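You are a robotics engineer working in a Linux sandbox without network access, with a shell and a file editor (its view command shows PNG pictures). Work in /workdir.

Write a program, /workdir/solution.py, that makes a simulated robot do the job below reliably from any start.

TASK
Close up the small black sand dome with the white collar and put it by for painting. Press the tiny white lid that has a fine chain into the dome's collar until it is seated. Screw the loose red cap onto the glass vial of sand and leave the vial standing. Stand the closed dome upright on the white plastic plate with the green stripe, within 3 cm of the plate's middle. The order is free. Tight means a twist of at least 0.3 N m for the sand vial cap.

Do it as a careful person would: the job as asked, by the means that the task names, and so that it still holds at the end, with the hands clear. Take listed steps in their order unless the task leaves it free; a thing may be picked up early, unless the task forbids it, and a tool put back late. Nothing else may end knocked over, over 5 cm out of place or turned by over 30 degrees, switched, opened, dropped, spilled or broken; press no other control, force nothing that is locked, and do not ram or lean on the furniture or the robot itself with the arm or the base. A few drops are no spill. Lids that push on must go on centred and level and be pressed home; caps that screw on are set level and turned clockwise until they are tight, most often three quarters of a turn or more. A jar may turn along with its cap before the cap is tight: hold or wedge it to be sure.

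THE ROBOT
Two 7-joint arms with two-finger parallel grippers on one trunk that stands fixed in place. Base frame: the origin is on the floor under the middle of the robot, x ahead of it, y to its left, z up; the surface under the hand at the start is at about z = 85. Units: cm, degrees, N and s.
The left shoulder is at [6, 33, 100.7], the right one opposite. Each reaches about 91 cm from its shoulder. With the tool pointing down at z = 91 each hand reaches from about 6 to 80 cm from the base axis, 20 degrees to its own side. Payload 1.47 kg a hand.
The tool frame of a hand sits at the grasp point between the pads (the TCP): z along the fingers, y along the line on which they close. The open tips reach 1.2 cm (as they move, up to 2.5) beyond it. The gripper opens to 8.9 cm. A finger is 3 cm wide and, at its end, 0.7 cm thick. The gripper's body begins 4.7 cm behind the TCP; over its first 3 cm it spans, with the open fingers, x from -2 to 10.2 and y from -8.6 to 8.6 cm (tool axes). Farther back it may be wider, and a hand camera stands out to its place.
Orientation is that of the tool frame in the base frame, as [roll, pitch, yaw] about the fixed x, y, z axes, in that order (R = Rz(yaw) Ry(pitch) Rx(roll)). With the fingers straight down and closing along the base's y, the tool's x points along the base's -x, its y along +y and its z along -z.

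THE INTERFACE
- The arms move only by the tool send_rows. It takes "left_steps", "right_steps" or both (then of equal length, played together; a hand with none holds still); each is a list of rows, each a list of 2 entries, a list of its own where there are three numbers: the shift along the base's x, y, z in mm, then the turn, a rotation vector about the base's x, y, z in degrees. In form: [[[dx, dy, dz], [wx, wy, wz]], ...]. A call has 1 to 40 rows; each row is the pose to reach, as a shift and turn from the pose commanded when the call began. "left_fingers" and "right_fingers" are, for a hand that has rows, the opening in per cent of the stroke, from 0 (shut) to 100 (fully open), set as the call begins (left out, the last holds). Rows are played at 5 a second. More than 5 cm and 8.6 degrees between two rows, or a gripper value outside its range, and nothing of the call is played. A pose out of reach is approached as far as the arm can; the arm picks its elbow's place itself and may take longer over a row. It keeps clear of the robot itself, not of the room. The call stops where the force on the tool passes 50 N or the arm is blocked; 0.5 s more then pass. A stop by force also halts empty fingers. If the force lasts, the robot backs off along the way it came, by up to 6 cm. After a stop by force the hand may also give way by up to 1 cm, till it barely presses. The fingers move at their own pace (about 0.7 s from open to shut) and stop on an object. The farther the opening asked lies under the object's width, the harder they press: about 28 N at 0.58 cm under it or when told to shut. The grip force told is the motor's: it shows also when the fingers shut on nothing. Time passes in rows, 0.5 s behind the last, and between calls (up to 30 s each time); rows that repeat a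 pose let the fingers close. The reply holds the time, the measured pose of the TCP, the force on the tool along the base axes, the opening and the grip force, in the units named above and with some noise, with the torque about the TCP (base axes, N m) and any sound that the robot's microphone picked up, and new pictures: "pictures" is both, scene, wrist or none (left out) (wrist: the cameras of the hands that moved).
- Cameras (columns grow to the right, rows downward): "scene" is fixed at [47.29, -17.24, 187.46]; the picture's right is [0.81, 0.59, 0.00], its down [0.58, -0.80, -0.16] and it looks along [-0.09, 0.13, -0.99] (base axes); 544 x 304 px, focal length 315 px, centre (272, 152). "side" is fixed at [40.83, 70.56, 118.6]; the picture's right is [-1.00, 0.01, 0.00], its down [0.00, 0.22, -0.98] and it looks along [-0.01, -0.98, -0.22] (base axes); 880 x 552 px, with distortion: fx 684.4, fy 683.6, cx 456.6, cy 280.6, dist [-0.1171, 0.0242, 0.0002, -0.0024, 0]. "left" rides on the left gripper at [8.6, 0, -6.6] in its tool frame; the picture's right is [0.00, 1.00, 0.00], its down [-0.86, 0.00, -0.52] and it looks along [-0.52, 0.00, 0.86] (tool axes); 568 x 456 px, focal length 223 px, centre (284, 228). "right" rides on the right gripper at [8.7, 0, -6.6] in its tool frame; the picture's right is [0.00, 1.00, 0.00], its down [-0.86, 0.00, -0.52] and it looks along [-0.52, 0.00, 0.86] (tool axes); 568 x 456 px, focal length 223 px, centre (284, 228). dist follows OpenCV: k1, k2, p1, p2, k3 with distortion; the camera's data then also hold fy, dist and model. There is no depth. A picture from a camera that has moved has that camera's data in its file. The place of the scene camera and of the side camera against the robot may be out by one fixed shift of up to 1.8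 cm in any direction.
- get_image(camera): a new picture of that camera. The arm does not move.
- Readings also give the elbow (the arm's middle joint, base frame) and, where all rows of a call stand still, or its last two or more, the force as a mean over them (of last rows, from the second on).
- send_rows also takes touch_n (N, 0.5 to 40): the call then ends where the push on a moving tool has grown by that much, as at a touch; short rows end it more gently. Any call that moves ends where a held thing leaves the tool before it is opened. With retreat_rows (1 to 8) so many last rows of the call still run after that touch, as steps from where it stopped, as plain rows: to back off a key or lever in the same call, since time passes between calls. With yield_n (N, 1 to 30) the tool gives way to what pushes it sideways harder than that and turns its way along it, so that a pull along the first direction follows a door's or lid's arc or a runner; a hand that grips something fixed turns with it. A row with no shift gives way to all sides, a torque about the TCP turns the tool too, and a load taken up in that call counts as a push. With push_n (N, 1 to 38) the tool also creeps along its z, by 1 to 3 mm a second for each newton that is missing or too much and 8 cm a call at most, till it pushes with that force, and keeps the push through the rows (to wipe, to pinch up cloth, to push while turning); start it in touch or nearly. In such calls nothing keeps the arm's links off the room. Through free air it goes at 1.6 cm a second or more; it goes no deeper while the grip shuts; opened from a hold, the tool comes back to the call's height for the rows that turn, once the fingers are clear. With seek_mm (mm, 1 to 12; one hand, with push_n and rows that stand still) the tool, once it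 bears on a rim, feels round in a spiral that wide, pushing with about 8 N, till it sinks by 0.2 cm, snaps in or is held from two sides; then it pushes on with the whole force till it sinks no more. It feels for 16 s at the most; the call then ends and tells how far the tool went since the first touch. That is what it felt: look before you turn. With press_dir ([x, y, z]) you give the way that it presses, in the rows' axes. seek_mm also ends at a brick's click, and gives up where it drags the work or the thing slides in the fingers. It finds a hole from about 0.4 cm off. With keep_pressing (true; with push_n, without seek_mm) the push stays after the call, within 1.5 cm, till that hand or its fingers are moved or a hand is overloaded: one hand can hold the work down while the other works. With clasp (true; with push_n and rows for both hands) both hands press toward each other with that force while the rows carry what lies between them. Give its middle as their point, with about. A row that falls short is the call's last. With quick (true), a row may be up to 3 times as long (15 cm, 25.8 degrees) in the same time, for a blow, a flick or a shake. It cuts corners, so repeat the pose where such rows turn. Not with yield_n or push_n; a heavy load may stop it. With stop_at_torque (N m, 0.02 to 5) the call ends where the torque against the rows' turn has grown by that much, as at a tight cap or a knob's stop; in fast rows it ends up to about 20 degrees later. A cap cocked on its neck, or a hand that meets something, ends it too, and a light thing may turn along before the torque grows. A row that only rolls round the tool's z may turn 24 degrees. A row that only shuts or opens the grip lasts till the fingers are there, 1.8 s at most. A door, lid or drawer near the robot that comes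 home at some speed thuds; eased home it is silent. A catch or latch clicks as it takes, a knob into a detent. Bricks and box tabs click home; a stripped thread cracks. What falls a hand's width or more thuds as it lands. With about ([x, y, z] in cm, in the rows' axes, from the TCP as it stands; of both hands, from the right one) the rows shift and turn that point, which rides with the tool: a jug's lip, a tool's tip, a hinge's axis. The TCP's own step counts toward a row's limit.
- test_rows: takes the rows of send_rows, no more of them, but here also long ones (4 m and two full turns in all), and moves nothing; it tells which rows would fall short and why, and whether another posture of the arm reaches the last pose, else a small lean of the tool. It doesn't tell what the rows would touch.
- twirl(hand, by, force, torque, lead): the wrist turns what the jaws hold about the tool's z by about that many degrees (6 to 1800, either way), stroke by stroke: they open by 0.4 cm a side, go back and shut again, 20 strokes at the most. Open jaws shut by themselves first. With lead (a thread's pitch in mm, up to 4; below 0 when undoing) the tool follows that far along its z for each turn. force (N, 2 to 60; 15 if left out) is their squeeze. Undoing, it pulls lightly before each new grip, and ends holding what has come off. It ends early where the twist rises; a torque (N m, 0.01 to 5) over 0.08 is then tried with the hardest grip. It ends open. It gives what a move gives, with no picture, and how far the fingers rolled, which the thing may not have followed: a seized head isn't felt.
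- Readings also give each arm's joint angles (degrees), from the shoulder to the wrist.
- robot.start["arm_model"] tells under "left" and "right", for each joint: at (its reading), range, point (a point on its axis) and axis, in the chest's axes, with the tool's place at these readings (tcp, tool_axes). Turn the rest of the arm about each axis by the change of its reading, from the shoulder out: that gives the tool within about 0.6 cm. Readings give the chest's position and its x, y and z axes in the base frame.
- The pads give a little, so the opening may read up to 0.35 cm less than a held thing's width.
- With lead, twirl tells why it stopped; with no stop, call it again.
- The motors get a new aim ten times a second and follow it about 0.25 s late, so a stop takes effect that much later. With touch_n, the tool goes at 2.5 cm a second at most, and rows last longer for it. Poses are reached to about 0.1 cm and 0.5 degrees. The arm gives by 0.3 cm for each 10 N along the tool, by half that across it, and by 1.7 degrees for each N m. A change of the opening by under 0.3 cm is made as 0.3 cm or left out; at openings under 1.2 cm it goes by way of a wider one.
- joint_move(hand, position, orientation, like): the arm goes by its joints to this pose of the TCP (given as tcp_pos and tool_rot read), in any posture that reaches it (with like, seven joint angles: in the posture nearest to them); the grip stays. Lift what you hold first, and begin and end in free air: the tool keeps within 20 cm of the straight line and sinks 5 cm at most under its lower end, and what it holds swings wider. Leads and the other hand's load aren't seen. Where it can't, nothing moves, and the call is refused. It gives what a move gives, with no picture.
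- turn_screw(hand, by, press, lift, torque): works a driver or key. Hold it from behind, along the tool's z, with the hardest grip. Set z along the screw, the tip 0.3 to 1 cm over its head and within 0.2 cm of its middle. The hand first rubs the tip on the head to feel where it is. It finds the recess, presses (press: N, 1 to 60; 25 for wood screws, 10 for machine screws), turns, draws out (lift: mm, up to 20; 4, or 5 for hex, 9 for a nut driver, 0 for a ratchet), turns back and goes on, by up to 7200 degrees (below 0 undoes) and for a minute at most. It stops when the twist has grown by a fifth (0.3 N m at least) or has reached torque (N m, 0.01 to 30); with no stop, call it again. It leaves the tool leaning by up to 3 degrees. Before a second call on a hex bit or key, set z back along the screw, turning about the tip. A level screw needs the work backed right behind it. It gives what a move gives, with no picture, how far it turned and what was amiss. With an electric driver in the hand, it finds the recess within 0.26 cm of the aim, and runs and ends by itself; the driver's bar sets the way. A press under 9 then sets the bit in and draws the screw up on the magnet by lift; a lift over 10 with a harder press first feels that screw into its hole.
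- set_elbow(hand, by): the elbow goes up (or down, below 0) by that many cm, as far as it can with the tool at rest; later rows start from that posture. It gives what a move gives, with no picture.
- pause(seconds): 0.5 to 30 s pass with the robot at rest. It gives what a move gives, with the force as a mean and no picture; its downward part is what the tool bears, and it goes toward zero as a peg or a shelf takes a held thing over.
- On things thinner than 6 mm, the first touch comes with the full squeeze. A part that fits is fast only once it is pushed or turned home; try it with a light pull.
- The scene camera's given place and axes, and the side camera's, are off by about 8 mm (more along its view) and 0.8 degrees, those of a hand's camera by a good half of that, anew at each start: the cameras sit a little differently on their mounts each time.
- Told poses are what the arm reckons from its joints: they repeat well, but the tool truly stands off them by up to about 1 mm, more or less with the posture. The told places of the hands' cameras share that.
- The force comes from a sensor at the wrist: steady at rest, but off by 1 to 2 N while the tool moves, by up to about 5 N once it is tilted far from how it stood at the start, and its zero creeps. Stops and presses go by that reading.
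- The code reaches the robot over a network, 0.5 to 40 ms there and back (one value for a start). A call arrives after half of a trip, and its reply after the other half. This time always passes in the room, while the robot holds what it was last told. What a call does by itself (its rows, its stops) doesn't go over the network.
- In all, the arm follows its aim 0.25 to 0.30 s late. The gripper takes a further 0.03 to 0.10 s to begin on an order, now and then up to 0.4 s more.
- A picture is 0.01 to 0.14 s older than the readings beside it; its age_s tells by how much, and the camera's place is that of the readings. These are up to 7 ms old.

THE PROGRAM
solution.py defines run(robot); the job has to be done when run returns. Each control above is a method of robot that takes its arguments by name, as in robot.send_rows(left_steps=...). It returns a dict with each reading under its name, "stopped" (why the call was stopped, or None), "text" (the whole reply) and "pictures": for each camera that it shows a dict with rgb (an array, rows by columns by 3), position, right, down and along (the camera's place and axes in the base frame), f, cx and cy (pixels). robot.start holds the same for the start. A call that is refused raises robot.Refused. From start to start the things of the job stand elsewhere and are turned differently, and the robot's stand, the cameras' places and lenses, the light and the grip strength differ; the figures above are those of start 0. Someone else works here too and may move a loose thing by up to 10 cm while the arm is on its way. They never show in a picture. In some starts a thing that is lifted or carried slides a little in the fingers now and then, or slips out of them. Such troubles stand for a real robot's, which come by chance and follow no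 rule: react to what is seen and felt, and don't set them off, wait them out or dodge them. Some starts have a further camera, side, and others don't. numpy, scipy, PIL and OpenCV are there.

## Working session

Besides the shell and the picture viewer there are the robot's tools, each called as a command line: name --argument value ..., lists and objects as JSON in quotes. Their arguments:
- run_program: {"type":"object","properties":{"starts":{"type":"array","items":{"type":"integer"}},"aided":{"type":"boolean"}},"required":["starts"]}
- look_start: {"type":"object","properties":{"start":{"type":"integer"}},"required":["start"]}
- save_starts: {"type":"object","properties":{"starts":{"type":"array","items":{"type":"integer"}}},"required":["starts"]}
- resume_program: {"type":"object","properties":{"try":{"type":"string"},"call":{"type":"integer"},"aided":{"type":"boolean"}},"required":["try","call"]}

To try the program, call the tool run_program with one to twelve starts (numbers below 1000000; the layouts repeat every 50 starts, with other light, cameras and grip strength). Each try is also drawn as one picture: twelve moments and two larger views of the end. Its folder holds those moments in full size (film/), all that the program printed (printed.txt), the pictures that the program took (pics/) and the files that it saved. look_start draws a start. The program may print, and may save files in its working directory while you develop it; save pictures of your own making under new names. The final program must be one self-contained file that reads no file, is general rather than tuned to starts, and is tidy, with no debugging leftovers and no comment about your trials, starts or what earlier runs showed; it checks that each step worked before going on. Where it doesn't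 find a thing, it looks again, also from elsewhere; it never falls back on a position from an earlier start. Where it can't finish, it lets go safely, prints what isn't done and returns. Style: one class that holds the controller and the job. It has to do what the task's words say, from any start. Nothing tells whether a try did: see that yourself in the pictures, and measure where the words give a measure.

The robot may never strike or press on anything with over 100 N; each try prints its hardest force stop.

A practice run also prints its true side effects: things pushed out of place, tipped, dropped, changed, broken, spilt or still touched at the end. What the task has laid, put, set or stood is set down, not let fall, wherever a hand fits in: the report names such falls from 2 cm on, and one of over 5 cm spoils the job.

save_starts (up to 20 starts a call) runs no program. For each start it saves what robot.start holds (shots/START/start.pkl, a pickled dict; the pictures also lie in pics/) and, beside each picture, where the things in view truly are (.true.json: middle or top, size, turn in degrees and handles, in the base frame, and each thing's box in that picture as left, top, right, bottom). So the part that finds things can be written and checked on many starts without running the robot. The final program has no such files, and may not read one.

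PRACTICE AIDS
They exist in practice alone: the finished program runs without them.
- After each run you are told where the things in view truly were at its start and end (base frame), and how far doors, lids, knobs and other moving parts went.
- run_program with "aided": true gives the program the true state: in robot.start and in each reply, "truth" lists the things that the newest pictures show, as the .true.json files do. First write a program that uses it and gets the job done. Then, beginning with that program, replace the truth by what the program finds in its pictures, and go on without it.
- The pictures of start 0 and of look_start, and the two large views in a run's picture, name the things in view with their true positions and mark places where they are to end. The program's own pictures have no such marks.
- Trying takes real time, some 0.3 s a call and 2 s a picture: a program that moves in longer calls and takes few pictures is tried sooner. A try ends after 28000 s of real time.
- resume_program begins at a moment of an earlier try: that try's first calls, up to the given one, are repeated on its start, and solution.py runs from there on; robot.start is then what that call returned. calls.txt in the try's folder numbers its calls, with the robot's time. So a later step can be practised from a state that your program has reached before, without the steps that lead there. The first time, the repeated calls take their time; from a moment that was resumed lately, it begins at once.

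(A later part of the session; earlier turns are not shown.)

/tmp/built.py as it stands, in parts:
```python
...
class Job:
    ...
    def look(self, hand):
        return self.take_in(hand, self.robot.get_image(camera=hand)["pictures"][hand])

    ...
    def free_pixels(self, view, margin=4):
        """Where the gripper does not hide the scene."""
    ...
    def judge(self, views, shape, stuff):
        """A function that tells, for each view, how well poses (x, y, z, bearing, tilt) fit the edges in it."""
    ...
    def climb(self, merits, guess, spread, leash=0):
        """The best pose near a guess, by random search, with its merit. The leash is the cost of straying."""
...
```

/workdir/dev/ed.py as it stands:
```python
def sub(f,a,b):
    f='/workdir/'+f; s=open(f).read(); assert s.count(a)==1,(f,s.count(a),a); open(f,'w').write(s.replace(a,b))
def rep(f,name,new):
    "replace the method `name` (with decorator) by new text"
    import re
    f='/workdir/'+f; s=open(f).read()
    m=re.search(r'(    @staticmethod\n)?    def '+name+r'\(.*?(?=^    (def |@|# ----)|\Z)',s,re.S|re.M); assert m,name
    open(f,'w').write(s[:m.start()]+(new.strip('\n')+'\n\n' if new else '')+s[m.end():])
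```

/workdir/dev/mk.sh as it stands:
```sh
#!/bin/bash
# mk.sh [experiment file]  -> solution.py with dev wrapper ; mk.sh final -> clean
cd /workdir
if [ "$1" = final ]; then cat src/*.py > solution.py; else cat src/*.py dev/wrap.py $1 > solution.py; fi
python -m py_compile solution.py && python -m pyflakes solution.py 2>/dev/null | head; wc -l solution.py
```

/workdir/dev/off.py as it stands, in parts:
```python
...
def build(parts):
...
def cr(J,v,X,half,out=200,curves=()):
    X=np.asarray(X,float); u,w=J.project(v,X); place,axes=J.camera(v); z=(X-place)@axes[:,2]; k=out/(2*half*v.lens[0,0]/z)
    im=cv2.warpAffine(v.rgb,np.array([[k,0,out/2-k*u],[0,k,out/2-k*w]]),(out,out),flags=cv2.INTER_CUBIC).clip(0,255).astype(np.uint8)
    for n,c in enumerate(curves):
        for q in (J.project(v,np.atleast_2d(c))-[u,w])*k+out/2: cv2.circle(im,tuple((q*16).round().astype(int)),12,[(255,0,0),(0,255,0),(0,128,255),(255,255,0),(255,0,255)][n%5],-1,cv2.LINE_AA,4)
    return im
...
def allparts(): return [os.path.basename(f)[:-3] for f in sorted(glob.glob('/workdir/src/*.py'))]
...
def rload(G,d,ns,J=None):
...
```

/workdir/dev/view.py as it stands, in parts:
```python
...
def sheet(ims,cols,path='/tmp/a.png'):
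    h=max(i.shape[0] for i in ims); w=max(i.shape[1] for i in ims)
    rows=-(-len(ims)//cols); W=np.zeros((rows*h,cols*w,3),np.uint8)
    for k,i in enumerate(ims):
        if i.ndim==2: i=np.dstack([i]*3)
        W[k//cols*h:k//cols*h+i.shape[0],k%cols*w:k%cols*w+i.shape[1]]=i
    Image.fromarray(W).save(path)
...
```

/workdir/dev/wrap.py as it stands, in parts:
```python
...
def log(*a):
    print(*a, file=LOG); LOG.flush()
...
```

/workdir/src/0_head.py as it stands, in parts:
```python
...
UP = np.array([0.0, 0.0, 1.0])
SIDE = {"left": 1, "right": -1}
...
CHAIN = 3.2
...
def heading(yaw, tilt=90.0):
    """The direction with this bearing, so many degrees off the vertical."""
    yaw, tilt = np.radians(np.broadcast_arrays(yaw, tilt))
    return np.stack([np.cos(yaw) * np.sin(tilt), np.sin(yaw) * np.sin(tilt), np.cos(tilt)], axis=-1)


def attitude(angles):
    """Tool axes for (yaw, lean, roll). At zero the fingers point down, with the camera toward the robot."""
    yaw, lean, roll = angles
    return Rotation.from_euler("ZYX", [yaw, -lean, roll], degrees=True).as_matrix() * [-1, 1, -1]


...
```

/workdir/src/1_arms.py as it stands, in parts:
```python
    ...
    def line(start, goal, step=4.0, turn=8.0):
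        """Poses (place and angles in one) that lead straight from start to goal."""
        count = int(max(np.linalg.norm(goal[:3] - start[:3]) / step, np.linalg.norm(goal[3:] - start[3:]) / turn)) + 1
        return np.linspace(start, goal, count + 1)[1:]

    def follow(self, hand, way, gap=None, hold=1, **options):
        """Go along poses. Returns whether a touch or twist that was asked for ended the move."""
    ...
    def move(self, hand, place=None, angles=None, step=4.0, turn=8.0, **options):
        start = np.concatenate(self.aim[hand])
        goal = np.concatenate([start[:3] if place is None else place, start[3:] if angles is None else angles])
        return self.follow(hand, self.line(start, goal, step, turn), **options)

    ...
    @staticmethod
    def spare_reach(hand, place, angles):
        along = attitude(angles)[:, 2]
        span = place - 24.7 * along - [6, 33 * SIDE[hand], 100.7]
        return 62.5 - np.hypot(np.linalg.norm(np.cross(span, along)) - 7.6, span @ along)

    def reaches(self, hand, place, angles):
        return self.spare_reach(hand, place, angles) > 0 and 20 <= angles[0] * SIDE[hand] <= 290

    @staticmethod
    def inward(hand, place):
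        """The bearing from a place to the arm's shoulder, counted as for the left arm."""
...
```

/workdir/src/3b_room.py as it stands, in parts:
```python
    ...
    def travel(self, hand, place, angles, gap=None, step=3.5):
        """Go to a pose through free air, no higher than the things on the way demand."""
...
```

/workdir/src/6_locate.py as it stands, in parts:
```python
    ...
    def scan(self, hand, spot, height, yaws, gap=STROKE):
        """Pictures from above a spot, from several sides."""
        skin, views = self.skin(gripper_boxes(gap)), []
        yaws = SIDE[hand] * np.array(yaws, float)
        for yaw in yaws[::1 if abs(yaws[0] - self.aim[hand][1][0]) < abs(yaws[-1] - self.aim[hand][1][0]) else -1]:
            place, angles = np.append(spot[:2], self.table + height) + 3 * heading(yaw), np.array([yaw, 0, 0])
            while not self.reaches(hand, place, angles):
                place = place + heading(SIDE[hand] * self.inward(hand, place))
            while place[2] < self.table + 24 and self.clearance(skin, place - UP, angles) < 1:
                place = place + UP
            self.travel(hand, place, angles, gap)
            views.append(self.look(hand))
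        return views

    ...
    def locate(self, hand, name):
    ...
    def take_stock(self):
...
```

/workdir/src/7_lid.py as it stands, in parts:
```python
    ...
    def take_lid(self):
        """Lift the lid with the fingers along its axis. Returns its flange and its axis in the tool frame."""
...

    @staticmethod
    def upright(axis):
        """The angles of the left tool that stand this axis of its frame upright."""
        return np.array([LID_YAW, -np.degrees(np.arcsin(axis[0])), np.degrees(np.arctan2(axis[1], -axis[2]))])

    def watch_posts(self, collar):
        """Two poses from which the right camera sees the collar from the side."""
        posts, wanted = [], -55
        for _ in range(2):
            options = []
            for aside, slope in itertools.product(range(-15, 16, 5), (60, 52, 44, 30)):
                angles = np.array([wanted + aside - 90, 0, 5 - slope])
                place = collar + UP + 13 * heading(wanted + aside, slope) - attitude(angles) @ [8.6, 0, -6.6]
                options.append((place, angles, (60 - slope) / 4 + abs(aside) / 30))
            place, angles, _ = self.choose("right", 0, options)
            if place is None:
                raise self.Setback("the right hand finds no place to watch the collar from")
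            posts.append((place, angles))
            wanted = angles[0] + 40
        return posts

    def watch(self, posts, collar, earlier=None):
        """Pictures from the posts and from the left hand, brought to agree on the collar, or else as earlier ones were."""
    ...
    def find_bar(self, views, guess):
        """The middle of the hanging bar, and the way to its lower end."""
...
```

run_program --starts '[5,14,22,3]' --aided true

```text
start 5: the program ran to its end; ended at 292 s after 135 calls; force stops 0; side effects: none; picture: runs/034_start5/film.png
truly, at the start (base frame, cm): sand dome middle [57.2, -5.8, 87.2], turned 63.0 degrees; sand vial middle [51.2, -13.2, 88.3], turned -29.0 degrees; styrene plate middle [44.3, -27.5, 85.2], turned -175.0 degrees; sand vial cap middle [56.0, -23.0, 85.5], turned -90.0 degrees; pin vice middle [61.7, -15.3, 85.4], turned 84.0 degrees; fine paint brush middle [64.9, -27.4, 85.3], turned 82.0 degrees
truly, at the end (base frame, cm): sand dome middle [57.1, -5.8, 87.2], turned 63.0 degrees; sand vial middle [51.2, -13.2, 88.3], turned -29.0 degrees; styrene plate middle [44.3, -27.5, 85.2], turned -175.0 degrees; chained dome lid middle [57.5, -5.5, 89.8], turned -116.0 degrees; brass wire offcut middle [61.0, -3.5, 85.2], turned -88.0 degrees; pin vice middle [61.7, -15.3, 85.4], turned 84.0 degrees; sand vial cap middle [56.0, -23.0, 85.5], turned -90.0 degrees; steam dome middle [74.4, 10.6, 89.4], turned -124.0 degrees; engine black jar lid middle [75.0, -18.0, 88.8], turned -90.0 degrees; ruled memo pad middle [69.7, 13.5, 85.2], turned -128.0 degrees; engine black paint jar middle [75.0, -18.0, 87.0], turned -90.0 degrees; fine paint brush middle [64.9, -27.4, 85.3], turned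 82.0 degrees; cement brush cap middle [80.6, 13.7, 88.3], turned -94.0 degrees; soft dusting brush middle [69.5, -29.0, 85.5], turned 96.0 degrees; cement bottle middle [80.6, 13.7, 86.9], turned -94.0 degrees; glue cap middle [77.2, 18.7, 92.0], turned -78.0 degrees
truly, parts that move: lid chain toggle turns from 0 (shut) to 110 (open) degrees: -9.2 at the start, -110 to 110 on the way, 110 at the end; smokebox door turns from 0 (shut) to 100 (open) degrees: 0 at the start, 0 to 0 on the way, 0 at the end; leading wheels turns from 0 (shut) to 360 (open) degrees: -0 at the start, -0 to -0 on the way, -0 at the end; parts box lid turns from 0 (shut) to 105 (open) degrees: -0 at the start, -0 to -0 on the way, -0 at the end; second lid chain link turns from 0 (shut) to 110 (open) degrees: 0.5 at the start, -0.2 to 0.9 on the way, -0 at the end; first lid chain link turns from 0 (shut) to 110 (open) degrees: -39.5 at the start, -43.8 to -31.1 on the way, -39 at the end

start 14: the program ran to its end; ended at 162 s after 58 calls; force stops 0; side effects: sand dome/cap is still touched; picture: runs/034_start14/film.png
truly, at the start (base frame, cm): sand dome middle [31.0, 1.3, 87.2], turned -70.0 degrees; sand vial middle [34.0, -19.1, 88.3], turned 54.0 degrees; styrene plate middle [36.2, -12.1, 85.2], turned -3.0 degrees; sand vial cap middle [46.0, -23.0, 85.5], turned -90.0 degrees; brass wire offcut middle [51.0, -3.5, 85.2], turned -88.0 degrees; pin vice middle [51.7, -15.3, 85.4], turned 84.0 degrees; fine paint brush middle [54.9, -27.3, 85.3], turned 82.0 degrees; soft dusting brush middle [59.5, -29.0, 85.5], turned 96.0 degrees; ruled memo pad middle [59.7, 13.5, 85.2], turned -128.0 degrees; steam dome middle [64.4, 10.6, 89.4], turned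 -124.0 degrees; engine black jar lid middle [65.0, -18.0, 88.8], turned -90.0 degrees; lid chain toggle middle [61.9, 15.4, 85.6], turned to -9.2 degrees (shut 0.0, open 110.0); sanding block middle [56.0, -45.0, 86.5], turned -82.0 degrees; red marking pen middle [58.7, 22.6, 85.3], turned 136.0 degrees; chained dome lid middle [63.6, 16.3, 86.0], turned 19.0 degrees; engine black paint jar middle [65.0, -18.0, 87.0], turned -90.0 degrees
truly, at the end (base frame, cm): sand dome middle [31.0, 1.3, 87.2], turned -70.0 degrees; sand vial middle [34.0, -19.1, 88.3], turned 54.0 degrees; styrene plate middle [36.2, -12.1, 85.2], turned -3.0 degrees; chained dome lid middle [31.0, 1.4, 94.1], turned -107.0 degrees; lid chain toggle middle [30.9, 1.1, 91.2], turned to -29.4 degrees (shut 0.0, open 110.0); brass wire offcut middle [51.0, -3.5, 85.2], turned -88.0 degrees; pin vice middle [51.7, -15.3, 85.4], turned 84.0 degrees; sand vial cap middle [46.0, -23.0, 85.5], turned -90.0 degrees; ruled memo pad middle [59.7, 13.5, 85.2], turned -128.0 degrees; steam dome middle [64.4, 10.6, 89.4], turned -124.0 degrees; red marking pen middle [58.7, 22.6, 85.3], turned 136.0 degrees; needle file middle [51.7, 33.5, 85.1], turned -86.0 degrees; small parts bag middle [62.4, 21.4, 85.2]; glue cap middle [67.2, 18.7, 92.0], turned -78.0 degrees; glue bottle middle [67.2, 18.7, 89.1], turned -78.0 degrees; engine black jar lid middle [65.0, -18.0, 88.8], turned -90.0 degrees
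truly, parts that move: lid chain toggle turns from 0 (shut) to 110 (open) degrees: -9.2 at the start, -29.4 to 11 on the way, -29.4 at the end; parts box lid turns from 0 (shut) to 105 (open) degrees: -0 at the start, -0 to -0 on the way, -0 at the end; leading wheels turns from 0 (shut) to 360 (open) degrees: -0 at the start, -0 to -0 on the way, -0 at the end; first driving wheels turns from 0 (shut) to 360 (open) degrees: -0 at the start, -0 to -0 on the way, -0 at the end; smokebox door turns from 0 (shut) to 100 (open) degrees: 0 at the start, 0 to 0 on the way, 0 at the end
<run_path>.Job.Setback: the right hand fell short

start 22: the program ran to its end; ended at 236 s after 105 calls; force stops 0; side effects: none; picture: runs/034_start22/film.png
truly, at the start (base frame, cm): sand dome middle [45.0, -11.7, 87.2], turned 112.0 degrees; sand vial middle [43.0, -21.8, 88.3], turned 51.0 degrees; styrene plate middle [36.9, 1.2, 85.2], turned 113.0 degrees; brass wire offcut middle [56.0, -3.5, 85.2], turned -88.0 degrees; sand vial cap middle [51.0, -23.0, 85.5], turned -90.0 degrees; pin vice middle [56.7, -15.3, 85.4], turned 84.0 degrees
truly, at the end (base frame, cm): sand dome middle [44.9, -11.7, 87.2], turned 112.0 degrees; sand vial middle [43.0, -21.8, 88.3], turned 51.0 degrees; styrene plate middle [36.9, 1.2, 85.2], turned 113.0 degrees; chained dome lid middle [45.2, -11.3, 89.8], turned -121.0 degrees; brass wire offcut middle [56.0, -3.5, 85.2], turned -88.0 degrees; pin vice middle [56.7, -15.3, 85.4], turned 84.0 degrees; sand vial cap middle [51.0, -23.0, 85.5], turned -90.0 degrees; fine paint brush middle [60.0, -27.3, 85.3], turned 82.0 degrees; engine black jar lid middle [70.0, -18.0, 88.8], turned -90.0 degrees; engine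 black paint jar middle [70.0, -18.0, 87.0], turned -90.0 degrees; soft dusting brush middle [64.5, -29.0, 85.5], turned 96.0 degrees; steam dome middle [69.5, 10.6, 89.4], turned -124.0 degrees; ruled memo pad middle [64.7, 13.5, 85.2], turned -128.0 degrees; brush pot middle [77.0, -30.0, 88.7], turned -90.0 degrees; cement brush cap middle [75.6, 13.7, 88.3], turned -94.0 degrees; red marking pen middle [63.7, 22.6, 85.3], turned 136.0 degrees
truly, parts that move: parts box lid turns from 0 (shut) to 105 (open) degrees: -0 at the start, -0 to -0 on the way, -0 at the end; smokebox door turns from 0 (shut) to 100 (open) degrees: 0 at the start, 0 to 0 on the way, 0 at the end; leading wheels turns from 0 (shut) to 360 (open) degrees: -0 at the start, -0 to -0 on the way, -0 at the end; lid chain toggle turns from 0 (shut) to 110 (open) degrees: -9.2 at the start, -12 to 22.3 on the way, 0.3 at the end; first lid chain link turns from 0 (shut) to 110 (open) degrees: -46.4 at the start, -48.2 to -39.7 on the way, -45.7 at the end

start 3: the program ran to its end; ended at 268 s after 123 calls; force stops 0; side effects: none; picture: runs/034_start3/film.png
truly, at the start (base frame, cm): sand dome middle [52.6, 8.5, 87.2], turned 170.0 degrees; sand vial middle [38.4, 4.2, 88.3], turned 139.0 degrees; styrene plate middle [40.7, -6.3, 85.2], turned 110.0 degrees; brass wire offcut middle [61.0, 6.5, 85.2], turned -88.0 degrees; sand vial cap middle [56.0, -13.0, 85.5], turned -90.0 degrees; pin vice middle [61.7, -5.3, 85.4], turned 84.0 degrees; ruled memo pad middle [69.7, 23.5, 85.2], turned -128.0 degrees; fine paint brush middle [65.0, -17.3, 85.3], turned 82.0 degrees; steam dome middle [74.4, 20.6, 89.4], turned -124.0 degrees
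truly, at the end (base frame, cm): sand dome middle [52.6, 8.5, 87.2], turned 170.0 degrees; sand vial middle [38.4, 4.2, 88.3], turned 139.0 degrees; styrene plate middle [40.7, -6.3, 85.2], turned 110.0 degrees; chained dome lid middle [52.8, 8.9, 89.8], turned -108.0 degrees; lid chain toggle middle [52.7, 8.8, 86.9], turned to 107.1 degrees (shut 0.0, open 110.0); brass wire offcut middle [61.0, 6.5, 85.2], turned -88.0 degrees; pin vice middle [61.7, -5.3, 85.4], turned 84.0 degrees; ruled memo pad middle [69.7, 23.5, 85.2], turned -128.0 degrees; steam dome middle [74.4, 20.6, 89.4], turned -124.0 degrees; sand vial cap middle [56.0, -13.0, 85.5], turned -90.0 degrees; red marking pen middle [68.7, 32.6, 85.3], turned 136.0 degrees; engine black jar lid middle [75.0, -8.0, 88.8], turned -90.0 degrees; engine black paint jar middle [75.0, -8.0, 87.0], turned -90.0 degrees; small parts bag middle [72.4, 31.4, 85.2]; glue cap middle [77.2, 28.7, 92.0], turned -78.0 degrees; cement brush cap middle [80.6, 23.7, 88.3], turned -94.0 degrees
truly, parts that move: lid chain toggle turns from 0 (shut) to 110 (open) degrees: -9.2 at the start, -34.3 to 110 on the way, 107.1 at the end; locomotive bell turns from 0 (shut) to 50 (open) degrees: 0 at the start, 0 to 0 on the way, 0 at the end; smokebox door turns from 0 (shut) to 100 (open) degrees: 0 at the start, 0 to 0 on the way, 0 at the end; parts box lid turns from 0 (shut) to 105 (open) degrees: -0 at the start, -0 to -0 on the way, -0 at the end; first lid chain link turns from 0 (shut) to 110 (open) degrees: -44.1 at the start, -48.5 to -27.7 on the way, -45.8 at the end
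```

```bash
cd /workdir/runs; for s in 5 22 3; do echo == $s; grep -E "RES|DEEP|DRIFT|ERR|STAND|<find_bar|<watch_posts|mv |STOP" 034_start$s/log.txt | sed 's/array//g' | cut -c1-170; done; tail -32 034_start14/log.txt | grep -v "^ *File\|^ *\^" | cut -c1-330 | head -20
```

```text
== 5
    mv l #42 [73.19, 17.6, 88.26] [104. -62.   0.] F [1.5, 2.2, 2.9] Tz -0.21 g 1.96 0.0    
    mv l #43 [73.19, 17.61, 87.88] [104. -62.   0.] F [1.7, 2.0, 3.7] Tz -0.25 g 1.96 0.0 stop   
<watch_posts = (([ 56.12 -16.2   93.05],[-130    0  -55]),([ 49.07 -12.    93.83],[-175    0  -47])) (0.1s)
<find_bar = ([57.07 -6.17 91.31],[ 0.82  0.48 -0.29],0.34) (0.4s)
DRIFT [([ 0.08, -0.07,  0.04]), ([ 0.04, -0.08,  0.06]), ([ 0.02, -0.  ,  0.04])] err [0.07 0.13 0.01]
RES [ 0.82  0.48 -0.29] [ 0.14 -0.15  0.27] --
DEEP [ 0.82  0.48 -0.29] [ 0.14 -0.15  0.27] --
<find_bar = ([57.18 -6.01 91.17],[ 0.88  0.45 -0.14],0.44) (0.3s)
DRIFT [([ 0.09, -0.06,  0.06]), ([-0.  , -0.11,  0.08]), ([0.  , 0.02, 0.04])] err [-0.02 -0.01  0.07]
RES [ 0.88  0.45 -0.14] [-0.06  0.05  0.27] --
DEEP [ 0.88  0.45 -0.14] [-0.06  0.05  0.27] --
<find_bar = ([57.02 -5.77 91.12],[ 0.82  0.5  -0.26],0.43) (0.3s)
DRIFT [([ 0.04, -0.03,  0.06]), ([-0.01, -0.09,  0.06]), ([0.02, 0.02, 0.07])] err [0.02 0.03 0.02]
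RES [ 0.82  0.5  -0.26] [0.44 0.05 0.27] --
DEEP [ 0.82  0.5  -0.26] [0.44 0.05 0.27] --
<find_bar = ([57.19 -5.77 91.04],[-0.24 -0.92 -0.31],0.29) (0.3s)
DRIFT [([ 0.08, -0.05,  0.04]), ([ 0.  , -0.09,  0.07]), ([0.03, 0.  , 0.01])] err [-0.11  0.03 -0.06]
RES [-0.24 -0.92 -0.31] [ 0.04  0.15 -0.23] IN
DEEP [-0.24 -0.92 -0.31] [ 0.14 -0.25 -1.13] IN
ERR [-0.   -0.22  0.27]
mv l #115 [57.78, -3.89, 91.64] [280.  13. -16.] F [-0.3, 0.3, 1.4] Tz 0.04 g 1.41 16.0 stop   
STAND [ 0.08 -0.05  0.23]
== 22
    mv l #45 [68.28, 17.78, 88.36] [107. -62.   0.] F [-1.1, -1.7, 2.2] Tz 0.2 g 1.96 0.0    
    mv l #46 [68.28, 17.78, 87.88] [107. -62.   0.] F [-1.1, -2.0, 2.5] Tz 0.18 g 1.96 0.0 stop   
<watch_posts = (([ 39.73 -20.47  93.15],[-155    0  -55]),([ 35.57 -15.8   93.15],[-190    0  -55])) (0.1s)
<find_bar = ([ 44.9  -11.72  91.25],[-0.75  0.64 -0.19],0.32) (0.4s)
DRIFT [([ 0.32, -0.01,  0.3 ]), ([ 0.25, -0.13,  0.37]), ([-0.01,  0.17,  0.2 ])] err [0.2  0.18 0.15]
RES [-0.75  0.64 -0.19] [-0.05  0.03  0.16] --
DEEP [-0.75  0.64 -0.19] [0.05 0.13 0.16] --
<find_bar = ([ 45.11 -11.45  91.26],[-0.76  0.62 -0.21],0.37) (0.3s)
DRIFT [([0.31, 0.01, 0.27]), ([ 0.26, -0.17,  0.39]), ([-0.01,  0.16,  0.19])] err [0.11 0.15 0.16]
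RES [-0.76  0.62 -0.21] [-0.15 -0.17 -0.34] IN
DEEP [-0.76  0.62 -0.21] [-0.15 -0.17 -1.24] IN
ERR [0.12 0.07 0.33]
mv l #86 [45.55, -9.7, 91.67] [280.  13. -17.] F [0.6, -0.4, 0.6] Tz -0.03 g 1.4 18.4 stop   
STAND [0.01 0.04 0.17]
== 3
    mv l #46 [73.31, 27.72, 88.35] [101. -62.   0.] F [0.7, -2.5, 1.0] Tz -0.01 g 1.98 0.1    
    mv l #47 [73.31, 27.71, 87.9] [101. -62.   0.] F [0.5, -2.8, 1.6] Tz 0.02 g 1.98 0.1 stop   
<watch_posts = (([48.87 -1.14 93.06],[-145    0  -55]),([43.07  4.32 93.06],[-190    0  -55])) (0.1s)
<find_bar = ([52.52  8.5  91.17],[ 0.9   0.35 -0.27],0.47) (0.3s)
DRIFT [([ 0.12, -0.23,  0.24]), ([-0.1 , -0.21,  0.23]), ([0.  , 0.21, 0.21])] err [ 0.02  0.1  -0.03]
RES [ 0.9   0.35 -0.27] [-0.06  0.01  0.26] --
DEEP [ 0.9   0.35 -0.27] [ 0.04 -0.19  0.26] --
<find_bar = ([52.53  8.55 91.13],[ 0.93  0.36 -0.08],0.45) (0.3s)
DRIFT [([ 0.14, -0.26,  0.25]), ([-0.12, -0.22,  0.25]), ([-0.04,  0.21,  0.19])] err [-0.07  0.15 -0.07]
RES [ 0.93  0.36 -0.08] [-0.06  0.01  0.26] --
DEEP [ 0.93  0.36 -0.08] [ 0.04 -0.19  0.26] --
<find_bar = ([52.51  8.6  91.09],[-0.86 -0.47 -0.2 ],0.49) (0.3s)
DRIFT [([ 0.11, -0.2 ,  0.22]), ([-0.08, -0.2 ,  0.24]), ([-0.02,  0.21,  0.22])] err [ 0.01 -0.   -0.01]
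RES [-0.86 -0.47 -0.2 ] [0.44 0.21 0.16] --
DEEP [-0.86 -0.47 -0.2 ] [ 0.04 -0.09 -1.04] IN
ERR [-0.   -0.02  0.32]
mv l #103 [52.87, 10.33, 91.71] [280.  13. -12.] F [0.3, -0.5, 1.0] Tz -0.01 g 1.41 18.9 stop   
STAND [ 0.02 -0.02  0.25]
>watch((([29.02 -8.99 93.01],[-135    0  -55]),([21.89 -3.85 93.01],[-185    0  -55])),[30.97  1.23 89.29]) #55 t=154
  look r v57 [  29.   -9.   93. -135.    0.  -55.] [lid [31.0, 1.4, 94.1] tilt=4] [toggle [30.9, 1.1, 91.2] axis=[-0.81, -0.48, -0.34]]
  mv r #58 [21.85, -3.92, 97.02] [-185.   -0.  -55.] F [-0.1, -1.1, -1.1] Tz 0.01 g 0.0 22.4  [ 34 -61  17 176  81  44  -1] [  21.9   -3.8   93.  -185.     0.   -55. ] clock: 161.6
left_tcp_pos: [31.2, 2.8, 95.82]
left_tool_rot: [-165.2, 13.2, 99.9]
left_contact_force: [-0.1, -0.1, -0.1]
left_ft_torque: [0.02, -0.01, 0.0]
left_finger_gap: 1.44
left_finger_force: 18.
  !watch Setback('the right hand fell short') #58
Traceback (most recent call last):
```

```bash
cd /workdir/dev; cat >> off.py <<'E'
def watches(d):
    "[(view numbers [A,B,left], collar, earlier?)] of each watch call in a log"
    import re
    L=open(f'/workdir/runs/{d}/log.txt').read(); out=[]
    for m in re.finditer(r'>watch\(.*\)\),\[(.*?)\](.*?)\) #.*\n(?:.*\n)*?\s*<watch = \(<v(\d+)>,<v(\d+)>,<v(\d+)>',L):
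        out.append(([int(m[k]) for k in (3,4,5)],np.array(m[1].split(),float),bool(m[2])))
    return out
def rewatch(G,d,W,earlier=None):
    J,V=rload(G,d,W[0]); collar=W[1]
    for k,v in enumerate(V):
        v.free=J.free_pixels(v,1)
        if W[2]: v.drift=earlier[k].drift
        else:
            f,v.merit=J.climb(J.judge([v],G['COLLAR'],'white'),np.append(collar,[0,0]),np.array([.15,.15,.15,0,0]),[.2,.2,.2,0,0]); v.drift=collar-f[:3]
        v.told=v.told[0]+v.drift,v.told[1]
    return J,V,collar
E
cat > t.py <<'E'
from off import *
G=build(allparts()); heading=G['heading']
ims=[]
for s in (5,3):
  d=f'034_start{s}'; W=watches(d)
  for w in W[3:9]+W[-2:]:
    if not w[2]: J,B,collar=rewatch(G,d,w); V=B
    else: J,V,collar=rewatch(G,d,w,B)
    cur=[]
    if not w[2] and w is not W[-1]:
        c,a,m=J.find_bar(V,collar+[0,0,1.8]); cur=[np.array([c,c+a,c-a])]; X=collar+[0,0,1.8]
    else: X=collar+[0,0,.6]
    ims+=[cr(J,v,X,2,170,cur) for v in V]
sheet(ims,9)
E
python t.py
```

```text
(no output)
```

View /tmp/a.png

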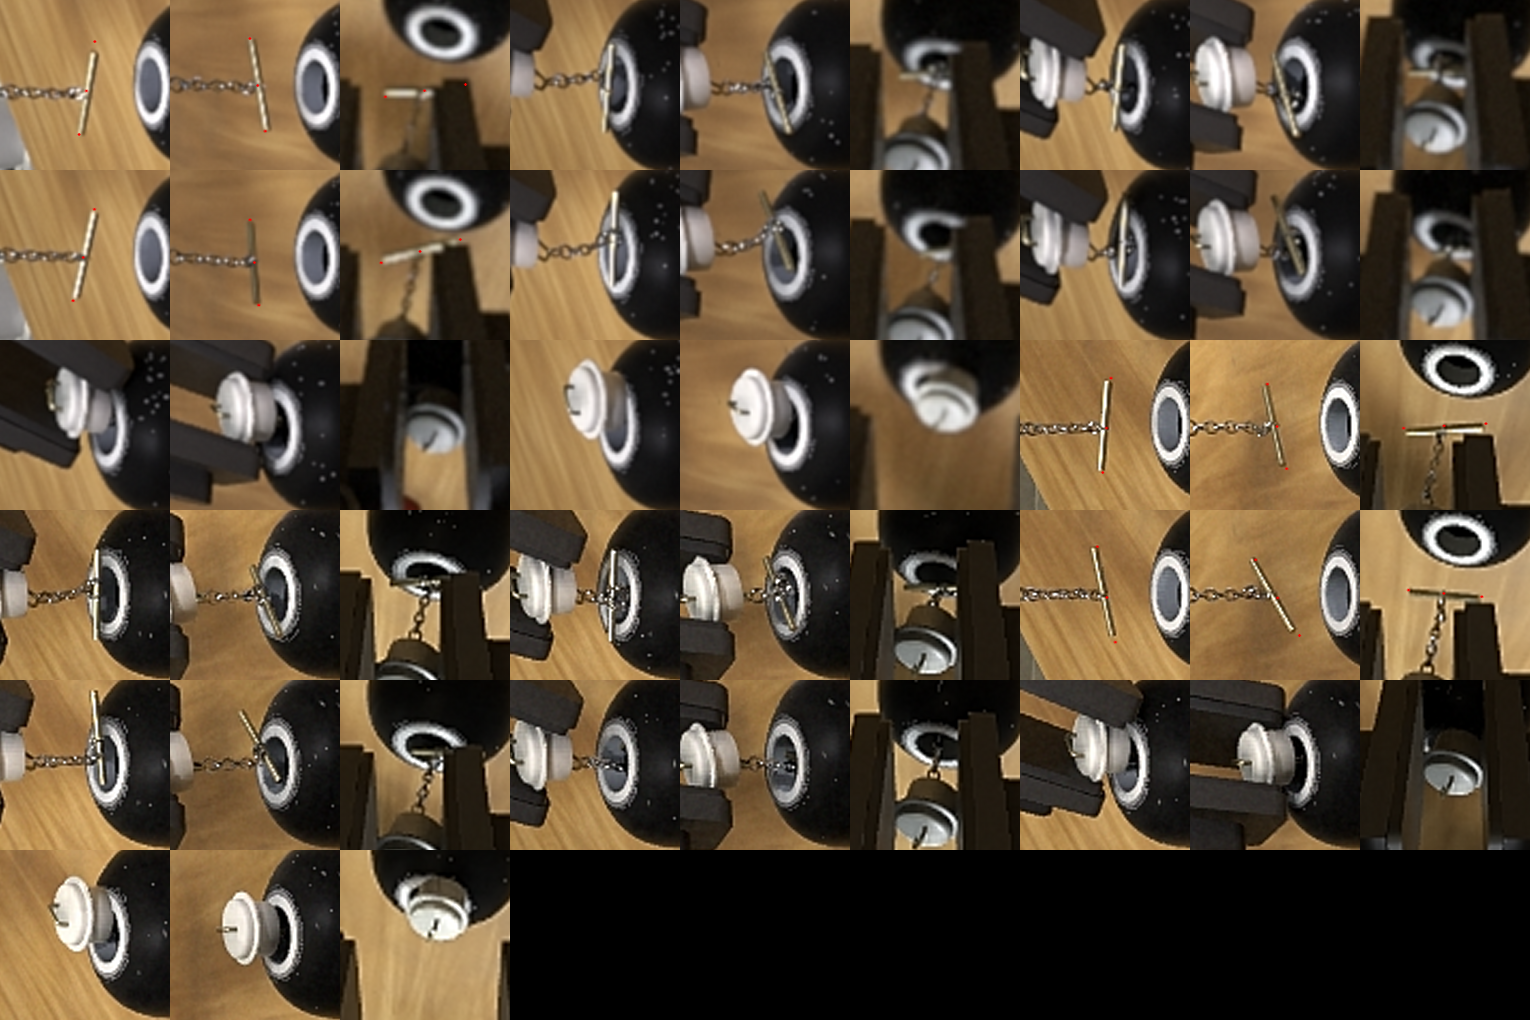

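```bash
cd /workdir/dev; cat > t2.py <<'E'
from ed import *
rep('src/1_arms.py','spare_reach','''
    @staticmethod
    def span(hand, place, angles):
        """The way from the shoulder to the wrist."""
        return place - 24.7 * attitude(angles)[:, 2] - [6, 33 * SIDE[hand], 100.7]

    def spare_reach(self, hand, place, angles):
        span, along = self.span(hand, place, angles), attitude(angles)[:, 2]
        return 62.5 - np.hypot(np.linalg.norm(np.cross(span, along)) - 7.6, span @ along)
''')
rep('src/1_arms.py','reaches','''
    def reaches(self, hand, place, angles):
        return (self.spare_reach(hand, place, angles) > 0 and np.linalg.norm(self.span(hand, place, angles)) > 24
                and 20 <= angles[0] * SIDE[hand] <= 290)
''')
sub('src/6_locate.py','while not self.reaches(hand, place, angles):','while self.spare_reach(hand, place, angles) < 0:')
sub('src/7_lid.py','''        posts, wanted = [], -55
        for _ in range(2):
            options = []
            for aside, slope in itertools.product(range(-15, 16, 5), (60, 52, 44, 30)):
                angles = np.array([wanted + aside - 90, 0, 5 - slope])
                place = collar + UP + 13 * heading(wanted + aside, slope) - attitude(angles) @ [8.6, 0, -6.6]
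                options.append((place, angles, (60 - slope) / 4 + abs(aside) / 30))
''','''        posts = []
        for wanted in (-105, -55):
            options = []
            for bearing, slope in itertools.product(range(-125, -19, 5), (60, 52, 44, 30)):
                angles = np.array([bearing - 90, 0, 5 - slope])
                place = collar + UP + 13 * heading(bearing, slope) - attitude(angles) @ [8.6, 0, -6.6]
                if all(35 <= abs(angles[0] - other[0]) <= 60 for _, other in posts):
                    options.append((place, angles, (60 - slope) / 4 + abs(bearing - wanted) / 30))
''')
sub('src/7_lid.py','''            wanted = angles[0] + 40
''','')
E
python t2.py; cat > /tmp/x.py <<'E'
SHOW=('toggle',)
def main(J):
    J.take_stock()
    collar=J.locate('left','dome')[:3]
    flange,axis=J.take_lid()
    posts=J.watch_posts(collar)
    a=J.upright(axis)
    over=collar+CHAIN*UP-attitude(a)@flange
    J.travel('left',over+2.2*UP,a,step=2)
    S={'taut':[(-.95,1,.3),(-.95,.1,.15),(.65,.1,.06),(0,-.5,.08)],
       'slack':[(-.7,1,.3),(-.7,0,.12),(-.1,-.55,.05),(-.1,-.55,9),(-.1,-.55,9),(.3,-.55,.05),(0,-.55,.1)],
       'high':[(-.75,1,.3),(-.75,.22,.12),(.5,.22,.05),(0,-.5,.08)],
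       'slope':[(-.8,1,.3),(-.8,.3,.12),(.2,-.2,.035),(0,-.5,.08)],
       'push':[(-.55,1,.3),(-.55,-.5,.07),(.2,-.5,.05),(0,-.5,.1)]}
    for name in list(S)*4:
        J.move('left',over+1.8*UP,step=.3,hold=25)
        before=J.watch(posts,collar)
        c,d,m=J.find_bar(before,collar+1.8*UP); over=J.aim['left'][0]+collar-c
        u=d*[1,1,0]
        way=[np.concatenate(J.aim['left'])]
        for r,z,st in S[name]: way+=list(J.line(way[-1],np.r_[over+u*r+z*UP,a],st))
        way=np.array(way[1:])
        if len(way)>38: J.follow('left',way[:-36],hold=0); way=way[-36:]
        J.follow('left',way,hold=2); J.look('right')
        T=J.robot.now.get('lid chain toggle')
        t=np.array(T['centre'])-collar if T else -UP
        ok=t[2]<0.05 and np.hypot(*t[:2])<.55
        log('RES',name,d,round(m,2),t,round(t@u,2),'IN' if ok else '--')
E
./mk.sh /tmp/x.py
```

```text
856 solution.py
```

run_program --starts '[14,7,26]' --aided true

```text
start 14: the program ran to its end; ended at 561 s after 214 calls; force stops 0; side effects: sand dome/cap is still touched; picture: runs/035_start14/film.png
truly, at the start (base frame, cm): sand dome middle [31.0, 1.3, 87.2], turned -70.0 degrees; sand vial middle [34.0, -19.1, 88.3], turned 54.0 degrees; styrene plate middle [36.2, -12.1, 85.2], turned -3.0 degrees; sand vial cap middle [46.0, -23.0, 85.5], turned -90.0 degrees; brass wire offcut middle [51.0, -3.5, 85.2], turned -88.0 degrees; pin vice middle [51.7, -15.3, 85.4], turned 84.0 degrees; fine paint brush middle [54.9, -27.3, 85.3], turned 82.0 degrees; soft dusting brush middle [59.5, -29.0, 85.5], turned 96.0 degrees; ruled memo pad middle [59.7, 13.5, 85.2], turned -128.0 degrees; steam dome middle [64.4, 10.6, 89.4], turned -124.0 degrees; engine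 black jar lid middle [65.0, -18.0, 88.8], turned -90.0 degrees; lid chain toggle middle [61.9, 15.4, 85.6], turned to -9.2 degrees (shut 0.0, open 110.0); sanding block middle [56.0, -45.0, 86.5], turned -82.0 degrees; red marking pen middle [58.7, 22.6, 85.3], turned 136.0 degrees; chained dome lid middle [63.6, 16.3, 86.0], turned 19.0 degrees; engine black paint jar middle [65.0, -18.0, 87.0], turned -90.0 degrees
truly, at the end (base frame, cm): sand dome middle [31.0, 1.3, 87.2], turned -70.0 degrees; sand vial middle [34.0, -19.1, 88.3], turned 54.0 degrees; styrene plate middle [36.2, -12.1, 85.2], turned -3.0 degrees; chained dome lid middle [31.1, 1.3, 91.8], turned -102.0 degrees; lid chain toggle middle [31.0, 1.1, 88.8], turned to -1.4 degrees (shut 0.0, open 110.0); brass wire offcut middle [51.0, -3.5, 85.2], turned -88.0 degrees; sand vial cap middle [46.0, -23.0, 85.5], turned -90.0 degrees; pin vice middle [51.7, -15.3, 85.4], turned 84.0 degrees; ruled memo pad middle [59.7, 13.5, 85.2], turned -128.0 degrees; fine paint brush middle [54.9, -27.3, 85.3], turned 82.0 degrees; steam dome middle [64.5, 10.6, 89.4], turned -124.0 degrees; red marking pen middle [58.7, 22.6, 85.3], turned 136.0 degrees; small parts bag middle [62.4, 21.4, 85.2]; needle file middle [51.7, 33.5, 85.1], turned -86.0 degrees; soft dusting brush middle [59.5, -29.0, 85.5], turned 96.0 degrees; engine black jar lid middle [65.0, -18.0, 88.8], turned -90.0 degrees
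truly, parts that move: lid chain toggle turns from 0 (shut) to 110 (open) degrees: -9.2 at the start, -29.9 to 19 on the way, -1.4 at the end; parts box lid turns from 0 (shut) to 105 (open) degrees: -0 at the start, -0 to -0 on the way, -0 at the end; leading wheels turns from 0 (shut) to 360 (open) degrees: -0 at the start, -0 to -0 on the way, -0 at the end; first driving wheels turns from 0 (shut) to 360 (open) degrees: -0 at the start, -0 to -0 on the way, -0 at the end; smokebox door turns from 0 (shut) to 100 (open) degrees: 0 at the start, 0 to 0 on the way, 0 at the end; first lid chain link turns from 0 (shut) to 110 (open) degrees: -46.8 at the start, -47.8 to -44.3 on the way, -44.5 at the end

start 7: the program ran to its end; ended at 123 s after 52 calls; force stops 0; side effects: none; picture: runs/035_start7/film.png
truly, at the start (base frame, cm): sand dome middle [46.4, -1.7, 87.2], turned -150.0 degrees; sand vial middle [47.5, 5.9, 88.3], turned 42.0 degrees; styrene plate middle [47.7, -21.4, 85.2], turned -87.0 degrees; sand vial cap middle [56.0, -18.0, 85.5], turned -90.0 degrees; brass wire offcut middle [61.0, 1.5, 85.2], turned -88.0 degrees; pin vice middle [61.7, -10.3, 85.4], turned 84.0 degrees; fine paint brush middle [64.9, -22.4, 85.3], turned 82.0 degrees; ruled memo pad middle [69.7, 18.5, 85.2], turned -128.0 degrees
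truly, at the end (base frame, cm): sand dome middle [46.4, -1.7, 87.2], turned -150.0 degrees; sand vial middle [47.5, 5.9, 88.3], turned 42.0 degrees; styrene plate middle [47.7, -21.4, 85.2], turned -87.0 degrees; steam dome middle [74.4, 15.6, 89.4], turned -124.0 degrees; ruled memo pad middle [69.7, 18.5, 85.2], turned -128.0 degrees; lid chain toggle middle [71.9, 20.4, 85.6], turned to -9.2 degrees (shut 0.0, open 110.0); glue cap middle [77.2, 23.7, 92.0], turned -78.0 degrees; chained dome lid middle [73.6, 21.3, 86.0], turned 19.0 degrees; cement brush cap middle [80.6, 18.7, 88.3], turned -94.0 degrees; weathering wash bottle cap middle [84.3, 16.1, 93.0], turned -98.0 degrees; glue bottle middle [77.2, 23.7, 89.1], turned -78.0 degrees; cement bottle middle [80.6, 18.7, 86.9], turned -94.0 degrees; weathering wash bottle middle [84.3, 16.1, 89.1], turned -98.0 degrees; small parts bag middle [72.4, 26.4, 85.2]; red marking pen middle [68.7, 27.6, 85.3], turned 136.0 degrees; putty tube middle [85.1, 19.9, 89.3], turned -86.0 degrees
truly, parts that move: lid chain toggle turns from 0 (shut) to 110 (open) degrees: -9.2 at the start, -9.2 to -9.2 on the way, -9.2 at the end; smokebox door turns from 0 (shut) to 100 (open) degrees: 0 at the start, 0 to 0 on the way, 0 at the end; first driving wheels turns from 0 (shut) to 360 (open) degrees: -0 at the start, -0 to -0 on the way, -0 at the end
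TypeError: unsupported operand type(s) for +: 'NoneType' and 'float'

start 26: the program ran to its end; ended at 569 s after 220 calls; force stops 0; side effects: sand dome/cap is still touched; picture: runs/035_start26/film.png
truly, at the start (base frame, cm): sand dome middle [34.3, -0.4, 87.2], turned 158.0 degrees; sand vial middle [31.6, 10.3, 88.3], turned 170.0 degrees; styrene plate middle [34.1, -23.0, 85.2], turned -141.0 degrees; sand vial cap middle [46.0, -18.0, 85.5], turned -90.0 degrees; pin vice middle [51.7, -10.3, 85.4], turned 84.0 degrees; fine paint brush middle [54.9, -22.3, 85.3], turned 82.0 degrees; brass wire offcut middle [51.0, 1.5, 85.2], turned -88.0 degrees; soft dusting brush middle [59.5, -24.0, 85.5], turned 96.0 degrees; engine black jar lid middle [65.0, -13.0, 88.8], turned -90.0 degrees; engine black paint jar middle [65.0, -13.0, 87.0], turned -90.0 degrees; sanding block middle [56.0, -40.0, 86.5], turned -82.0 degrees; steam dome middle [64.4, 15.6, 89.4], turned -124.0 degrees; ruled memo pad middle [59.7, 18.5, 85.2], turned -128.0 degrees; glue cap middle [67.2, 23.7, 92.0], turned -78.0 degrees; lid chain toggle middle [61.9, 20.4, 85.6], turned to -9.2 degrees (shut 0.0, open 110.0); red marking pen middle [58.7, 27.6, 85.3], turned 136.0 degrees
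truly, at the end (base frame, cm): sand dome middle [34.3, -0.4, 87.2], turned 158.0 degrees; sand vial middle [31.6, 10.3, 88.3], turned 170.0 degrees; styrene plate middle [34.1, -23.0, 85.2], turned -141.0 degrees; chained dome lid middle [34.3, -0.1, 91.9], turned -111.0 degrees; lid chain toggle middle [34.3, -0.4, 89.0], turned to -0.3 degrees (shut 0.0, open 110.0); sand vial cap middle [46.0, -18.0, 85.5], turned -90.0 degrees; brass wire offcut middle [51.0, 1.5, 85.2], turned -88.0 degrees; pin vice middle [51.7, -10.3, 85.4], turned 84.0 degrees; fine paint brush middle [54.9, -22.3, 85.3], turned 82.0 degrees; ruled memo pad middle [59.7, 18.5, 85.2], turned -128.0 degrees; soft dusting brush middle [59.5, -24.0, 85.5], turned 96.0 degrees; steam dome middle [64.4, 15.6, 89.4], turned -124.0 degrees; engine black jar lid middle [65.0, -13.0, 88.8], turned -90.0 degrees; engine black paint jar middle [65.0, -13.0, 87.0], turned -90.0 degrees; red marking pen middle [58.7, 27.6, 85.3], turned 136.0 degrees; small parts bag middle [62.4, 26.4, 85.2]
truly, parts that move: lid chain toggle turns from 0 (shut) to 110 (open) degrees: -9.2 at the start, -36.7 to 17.1 on the way, -0.3 at the end; parts box lid turns from 0 (shut) to 105 (open) degrees: -0 at the start, -0 to -0 on the way, -0 at the end; first driving wheels turns from 0 (shut) to 360 (open) degrees: -0 at the start, -0 to -0 on the way, -0 at the end; leading wheels turns from 0 (shut) to 360 (open) degrees: -0 at the start, -0 to -0 on the way, -0 at the end; locomotive bell turns from 0 (shut) to 50 (open) degrees: 0 at the start, 0 to 0 on the way, 0 at the end; smokebox door turns from 0 (shut) to 100 (open) degrees: 0 at the start, 0 to 0 on the way, 0 at the end; pressure pot vent valve turns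 from 0 (shut) to 90 (open) degrees: 0 at the start, 0 to 0 on the way, 0 at the end; pressure pot latch turns from 0 (shut) to 60 (open) degrees: 0 at the start, 0 to 0 on the way, 0 at the end
```

```bash
cd /workdir/runs; for s in 14 26; do echo == $s; grep -E "RES" 035_start$s/log.txt | cut -c1-170|sort -s -k2,2; done; grep -A22 ">take_lid" 035_start7/log.txt | cut -c1-200
```

```text
== 14
RES high [-0.89  0.3  -0.35] 0.31 [ 0.02 -0.03 -0.51] -0.03 IN
RES high [-0.92  0.27 -0.3 ] 0.29 [-0.08 -0.03 -0.41] 0.06 IN
RES high [ 0.93 -0.38 -0.03] 0.31 [ 0.22 -0.13  0.29] 0.25 --
RES high [-0.93  0.25 -0.27] 0.27 [-0.08  0.07 -0.51] 0.09 IN
RES push [ 0.93 -0.36 -0.1 ] 0.3 [-0.38  0.17  0.29] -0.41 --
RES push [-0.93  0.26 -0.27] 0.28 [ 0.02 -0.03 -0.41] -0.03 IN
RES push [-0.97  0.12 -0.21] 0.28 [-0.08 -0.13 -0.41] 0.06 IN
RES push [-0.97  0.12 -0.19] 0.31 [ 0.02 -0.13 -0.51] -0.04 IN
RES slack [-0.94  0.08 -0.34] 0.3 [ 0.02 -0.03 -0.41] -0.02 IN
RES slack [-0.91  0.28 -0.32] 0.29 [-0.08 -0.03 -0.41] 0.06 IN
RES slack [-0.91  0.3  -0.28] 0.27 [ 0.42 -0.23  0.29] -0.45 --
RES slack [-0.9   0.24 -0.36] 0.28 [-0.18  0.07 -0.51] 0.18 IN
RES slope [-0.89  0.32 -0.33] 0.31 [ 0.72 -0.33  0.29] -0.75 --
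RES slope [-0.93  0.29 -0.25] 0.3 [ 0.02 -0.03 -0.41] -0.03 IN
RES slope [-0.92  0.37 -0.14] 0.3 [ 0.02  0.07 -0.41] 0.01 IN
RES slope [-0.91  0.3  -0.29] 0.3 [-0.08 -0.03 -0.51] 0.06 IN
RES taut [ 0.87  0.39 -0.29] 0.43 [-0.08 -0.13 -0.41] -0.12 IN
RES taut [-0.91  0.39 -0.13] 0.29 [ 0.02 -0.03 -0.41] -0.03 IN
RES taut [-0.9   0.3  -0.33] 0.32 [-0.08 -0.03 -0.51] 0.06 IN
RES taut [-0.96 -0.24 -0.13] 0.29 [-0.18 -0.13 -0.51] 0.2 IN
== 26
RES high [-0.85  0.48 -0.21] 0.31 [ 0.07  0.09 -0.34] -0.02 IN
RES high [-0.77  0.48 -0.42] 0.28 [ 0.07  0.19 -0.44] 0.04 IN
RES high [ 0.77 -0.52 -0.38] 0.26 [ 0.17 -0.01 -0.44] 0.14 IN
RES high [-0.85  0.51 -0.14] 0.3 [-0.03  0.09 -0.34] 0.07 IN
RES push [-0.8   0.49 -0.35] 0.27 [ 0.07  0.19 -0.44] 0.04 IN
RES push [ 0.8  -0.56 -0.22] 0.22 [-0.43  0.29  0.36] -0.51 --
RES push [-0.84  0.52 -0.16] 0.28 [-0.03  0.09 -0.34] 0.07 IN
RES push [ 0.84 -0.53 -0.16] 0.24 [ 0.07  0.09 -0.24] 0.01 IN
RES slack [-0.85  0.41 -0.33] 0.28 [ 0.77 -0.31  0.36] -0.78 --
RES slack [-0.79  0.52 -0.32] 0.3 [ 0.07  0.09 -0.34] -0.01 IN
RES slack [ 0.77 -0.51 -0.38] 0.24 [ 0.17 -0.01 -0.44] 0.14 IN
RES slack [-0.79  0.49 -0.37] 0.28 [ 0.67 -0.31  0.36] -0.68 --
RES slope [-0.82  0.49 -0.3 ] 0.28 [-0.03  0.09 -0.34] 0.07 IN
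RES slope [-0.78  0.49 -0.39] 0.3 [ 0.57 -0.31  0.36] -0.6 --
RES slope [ 0.82 -0.5  -0.28] 0.23 [-0.53  0.49  0.36] -0.68 --
RES slope [-0.83  0.5  -0.25] 0.3 [ 0.67 -0.41  0.36] -0.76 --
RES taut [ 0.88  0.44 -0.18] 0.41 [ 0.07 -0.01 -0.44] 0.06 IN
RES taut [-0.75  0.52 -0.4 ] 0.25 [-0.03  0.19 -0.34] 0.12 IN
RES taut [ 0.84 -0.53 -0.04] 0.24 [ 0.07  0.09 -0.34] 0.01 IN
RES taut [-0.77  0.48 -0.42] 0.29 [ 0.07  0.09 -0.34] -0.01 IN
>take_lid() #35 t=91
  >locate(left,lid) #35 t=91
    <spot((<v3>,<v5>,<v7>,<v10>..),lid) = <29> (0.2s)
    >inspect(left,lid,[ 66.6 -48.6]) #35 t=91
      look l v37 [ 43.7 -20.8  97.  235.    0.    0. ] 
      look l v39 [ 43.9 -20.4  97.  170.    0.    0. ] 
      look l v41 [ 45.9 -19.4  97.  105.    0.    0. ] 
       set_elbow [ 26  49  50  58 -35  86 -73] [ 35  43  31  59 -20  82 -79] [23.71, 17.5, 118.99] 1.2000000000000028
      look l v44 [ 46.6 -18.4  97.   40.    0.    0. ] 
      <calibrate((<v37>,<v39>,<v41>,<v44>)) = None (0.3s)
      <spot((<v37>,<v39>,<v41>,<v44>),lid) = ((0.43,[34.2 -5.6]),(0.40,[ 34.4 -34.8]),(0.33,[ 45.4 -23.4]),(0.32,[ 29.4 -46.8])..) (0.1s)
    >inspect(left,lid,[87.  11.4]) #44 t=105
      look l v46 [69.8 17.9 97.  40.   0.   0. ] [toggle [71.9, 20.4, 85.6] axis=[0.19, 0.98, 0.06]]
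      look l v48 [ 70.6  17.9  97.  105.    0.    0. ] [toggle [71.9, 20.4, 85.6] axis=[0.19, 0.98, 0.06]]
      look l v50 [ 69.6  15.8  97.  170.    0.    0. ] [toggle [71.9, 20.4, 85.6] axis=[0.19, 0.98, 0.06]]
      look l v52 [ 69.   13.9  97.  235.    0.    0. ] [toggle [71.9, 20.4, 85.6] axis=[0.19, 0.98, 0.06]]
      <calibrate((<v46>,<v48>,<v50>,<v52>)) = None (0.3s)
      <spot((<v46>,<v48>,<v50>,<v52>),lid) = ((0.80,[86.8 11. ]),(0.76,[73.6 21.4]),(0.46,[67.4 42. ]),(0.23,[77.6 23. ])..) (0.1s)
      <fit((<v46>,<v48>,<v50>,<v52>),lid,[86.8 11. ]) = ([86.06 11.43 87.46 14.62 76.  ],0.08) (0.9s)
    <inspect = [86.06 11.43 87.46 14.62 76.  ] (7.9s)
  <locate = [86.06 11.43 87.46 14.62 76.  ] (15.2s)
  <choose(left,2.00,lid_grasps) = (None,None,inf) (0.0s)
  !take_lid TypeError("unsupported operand type(s) for +: 'NoneType' and 'float'") #52
```

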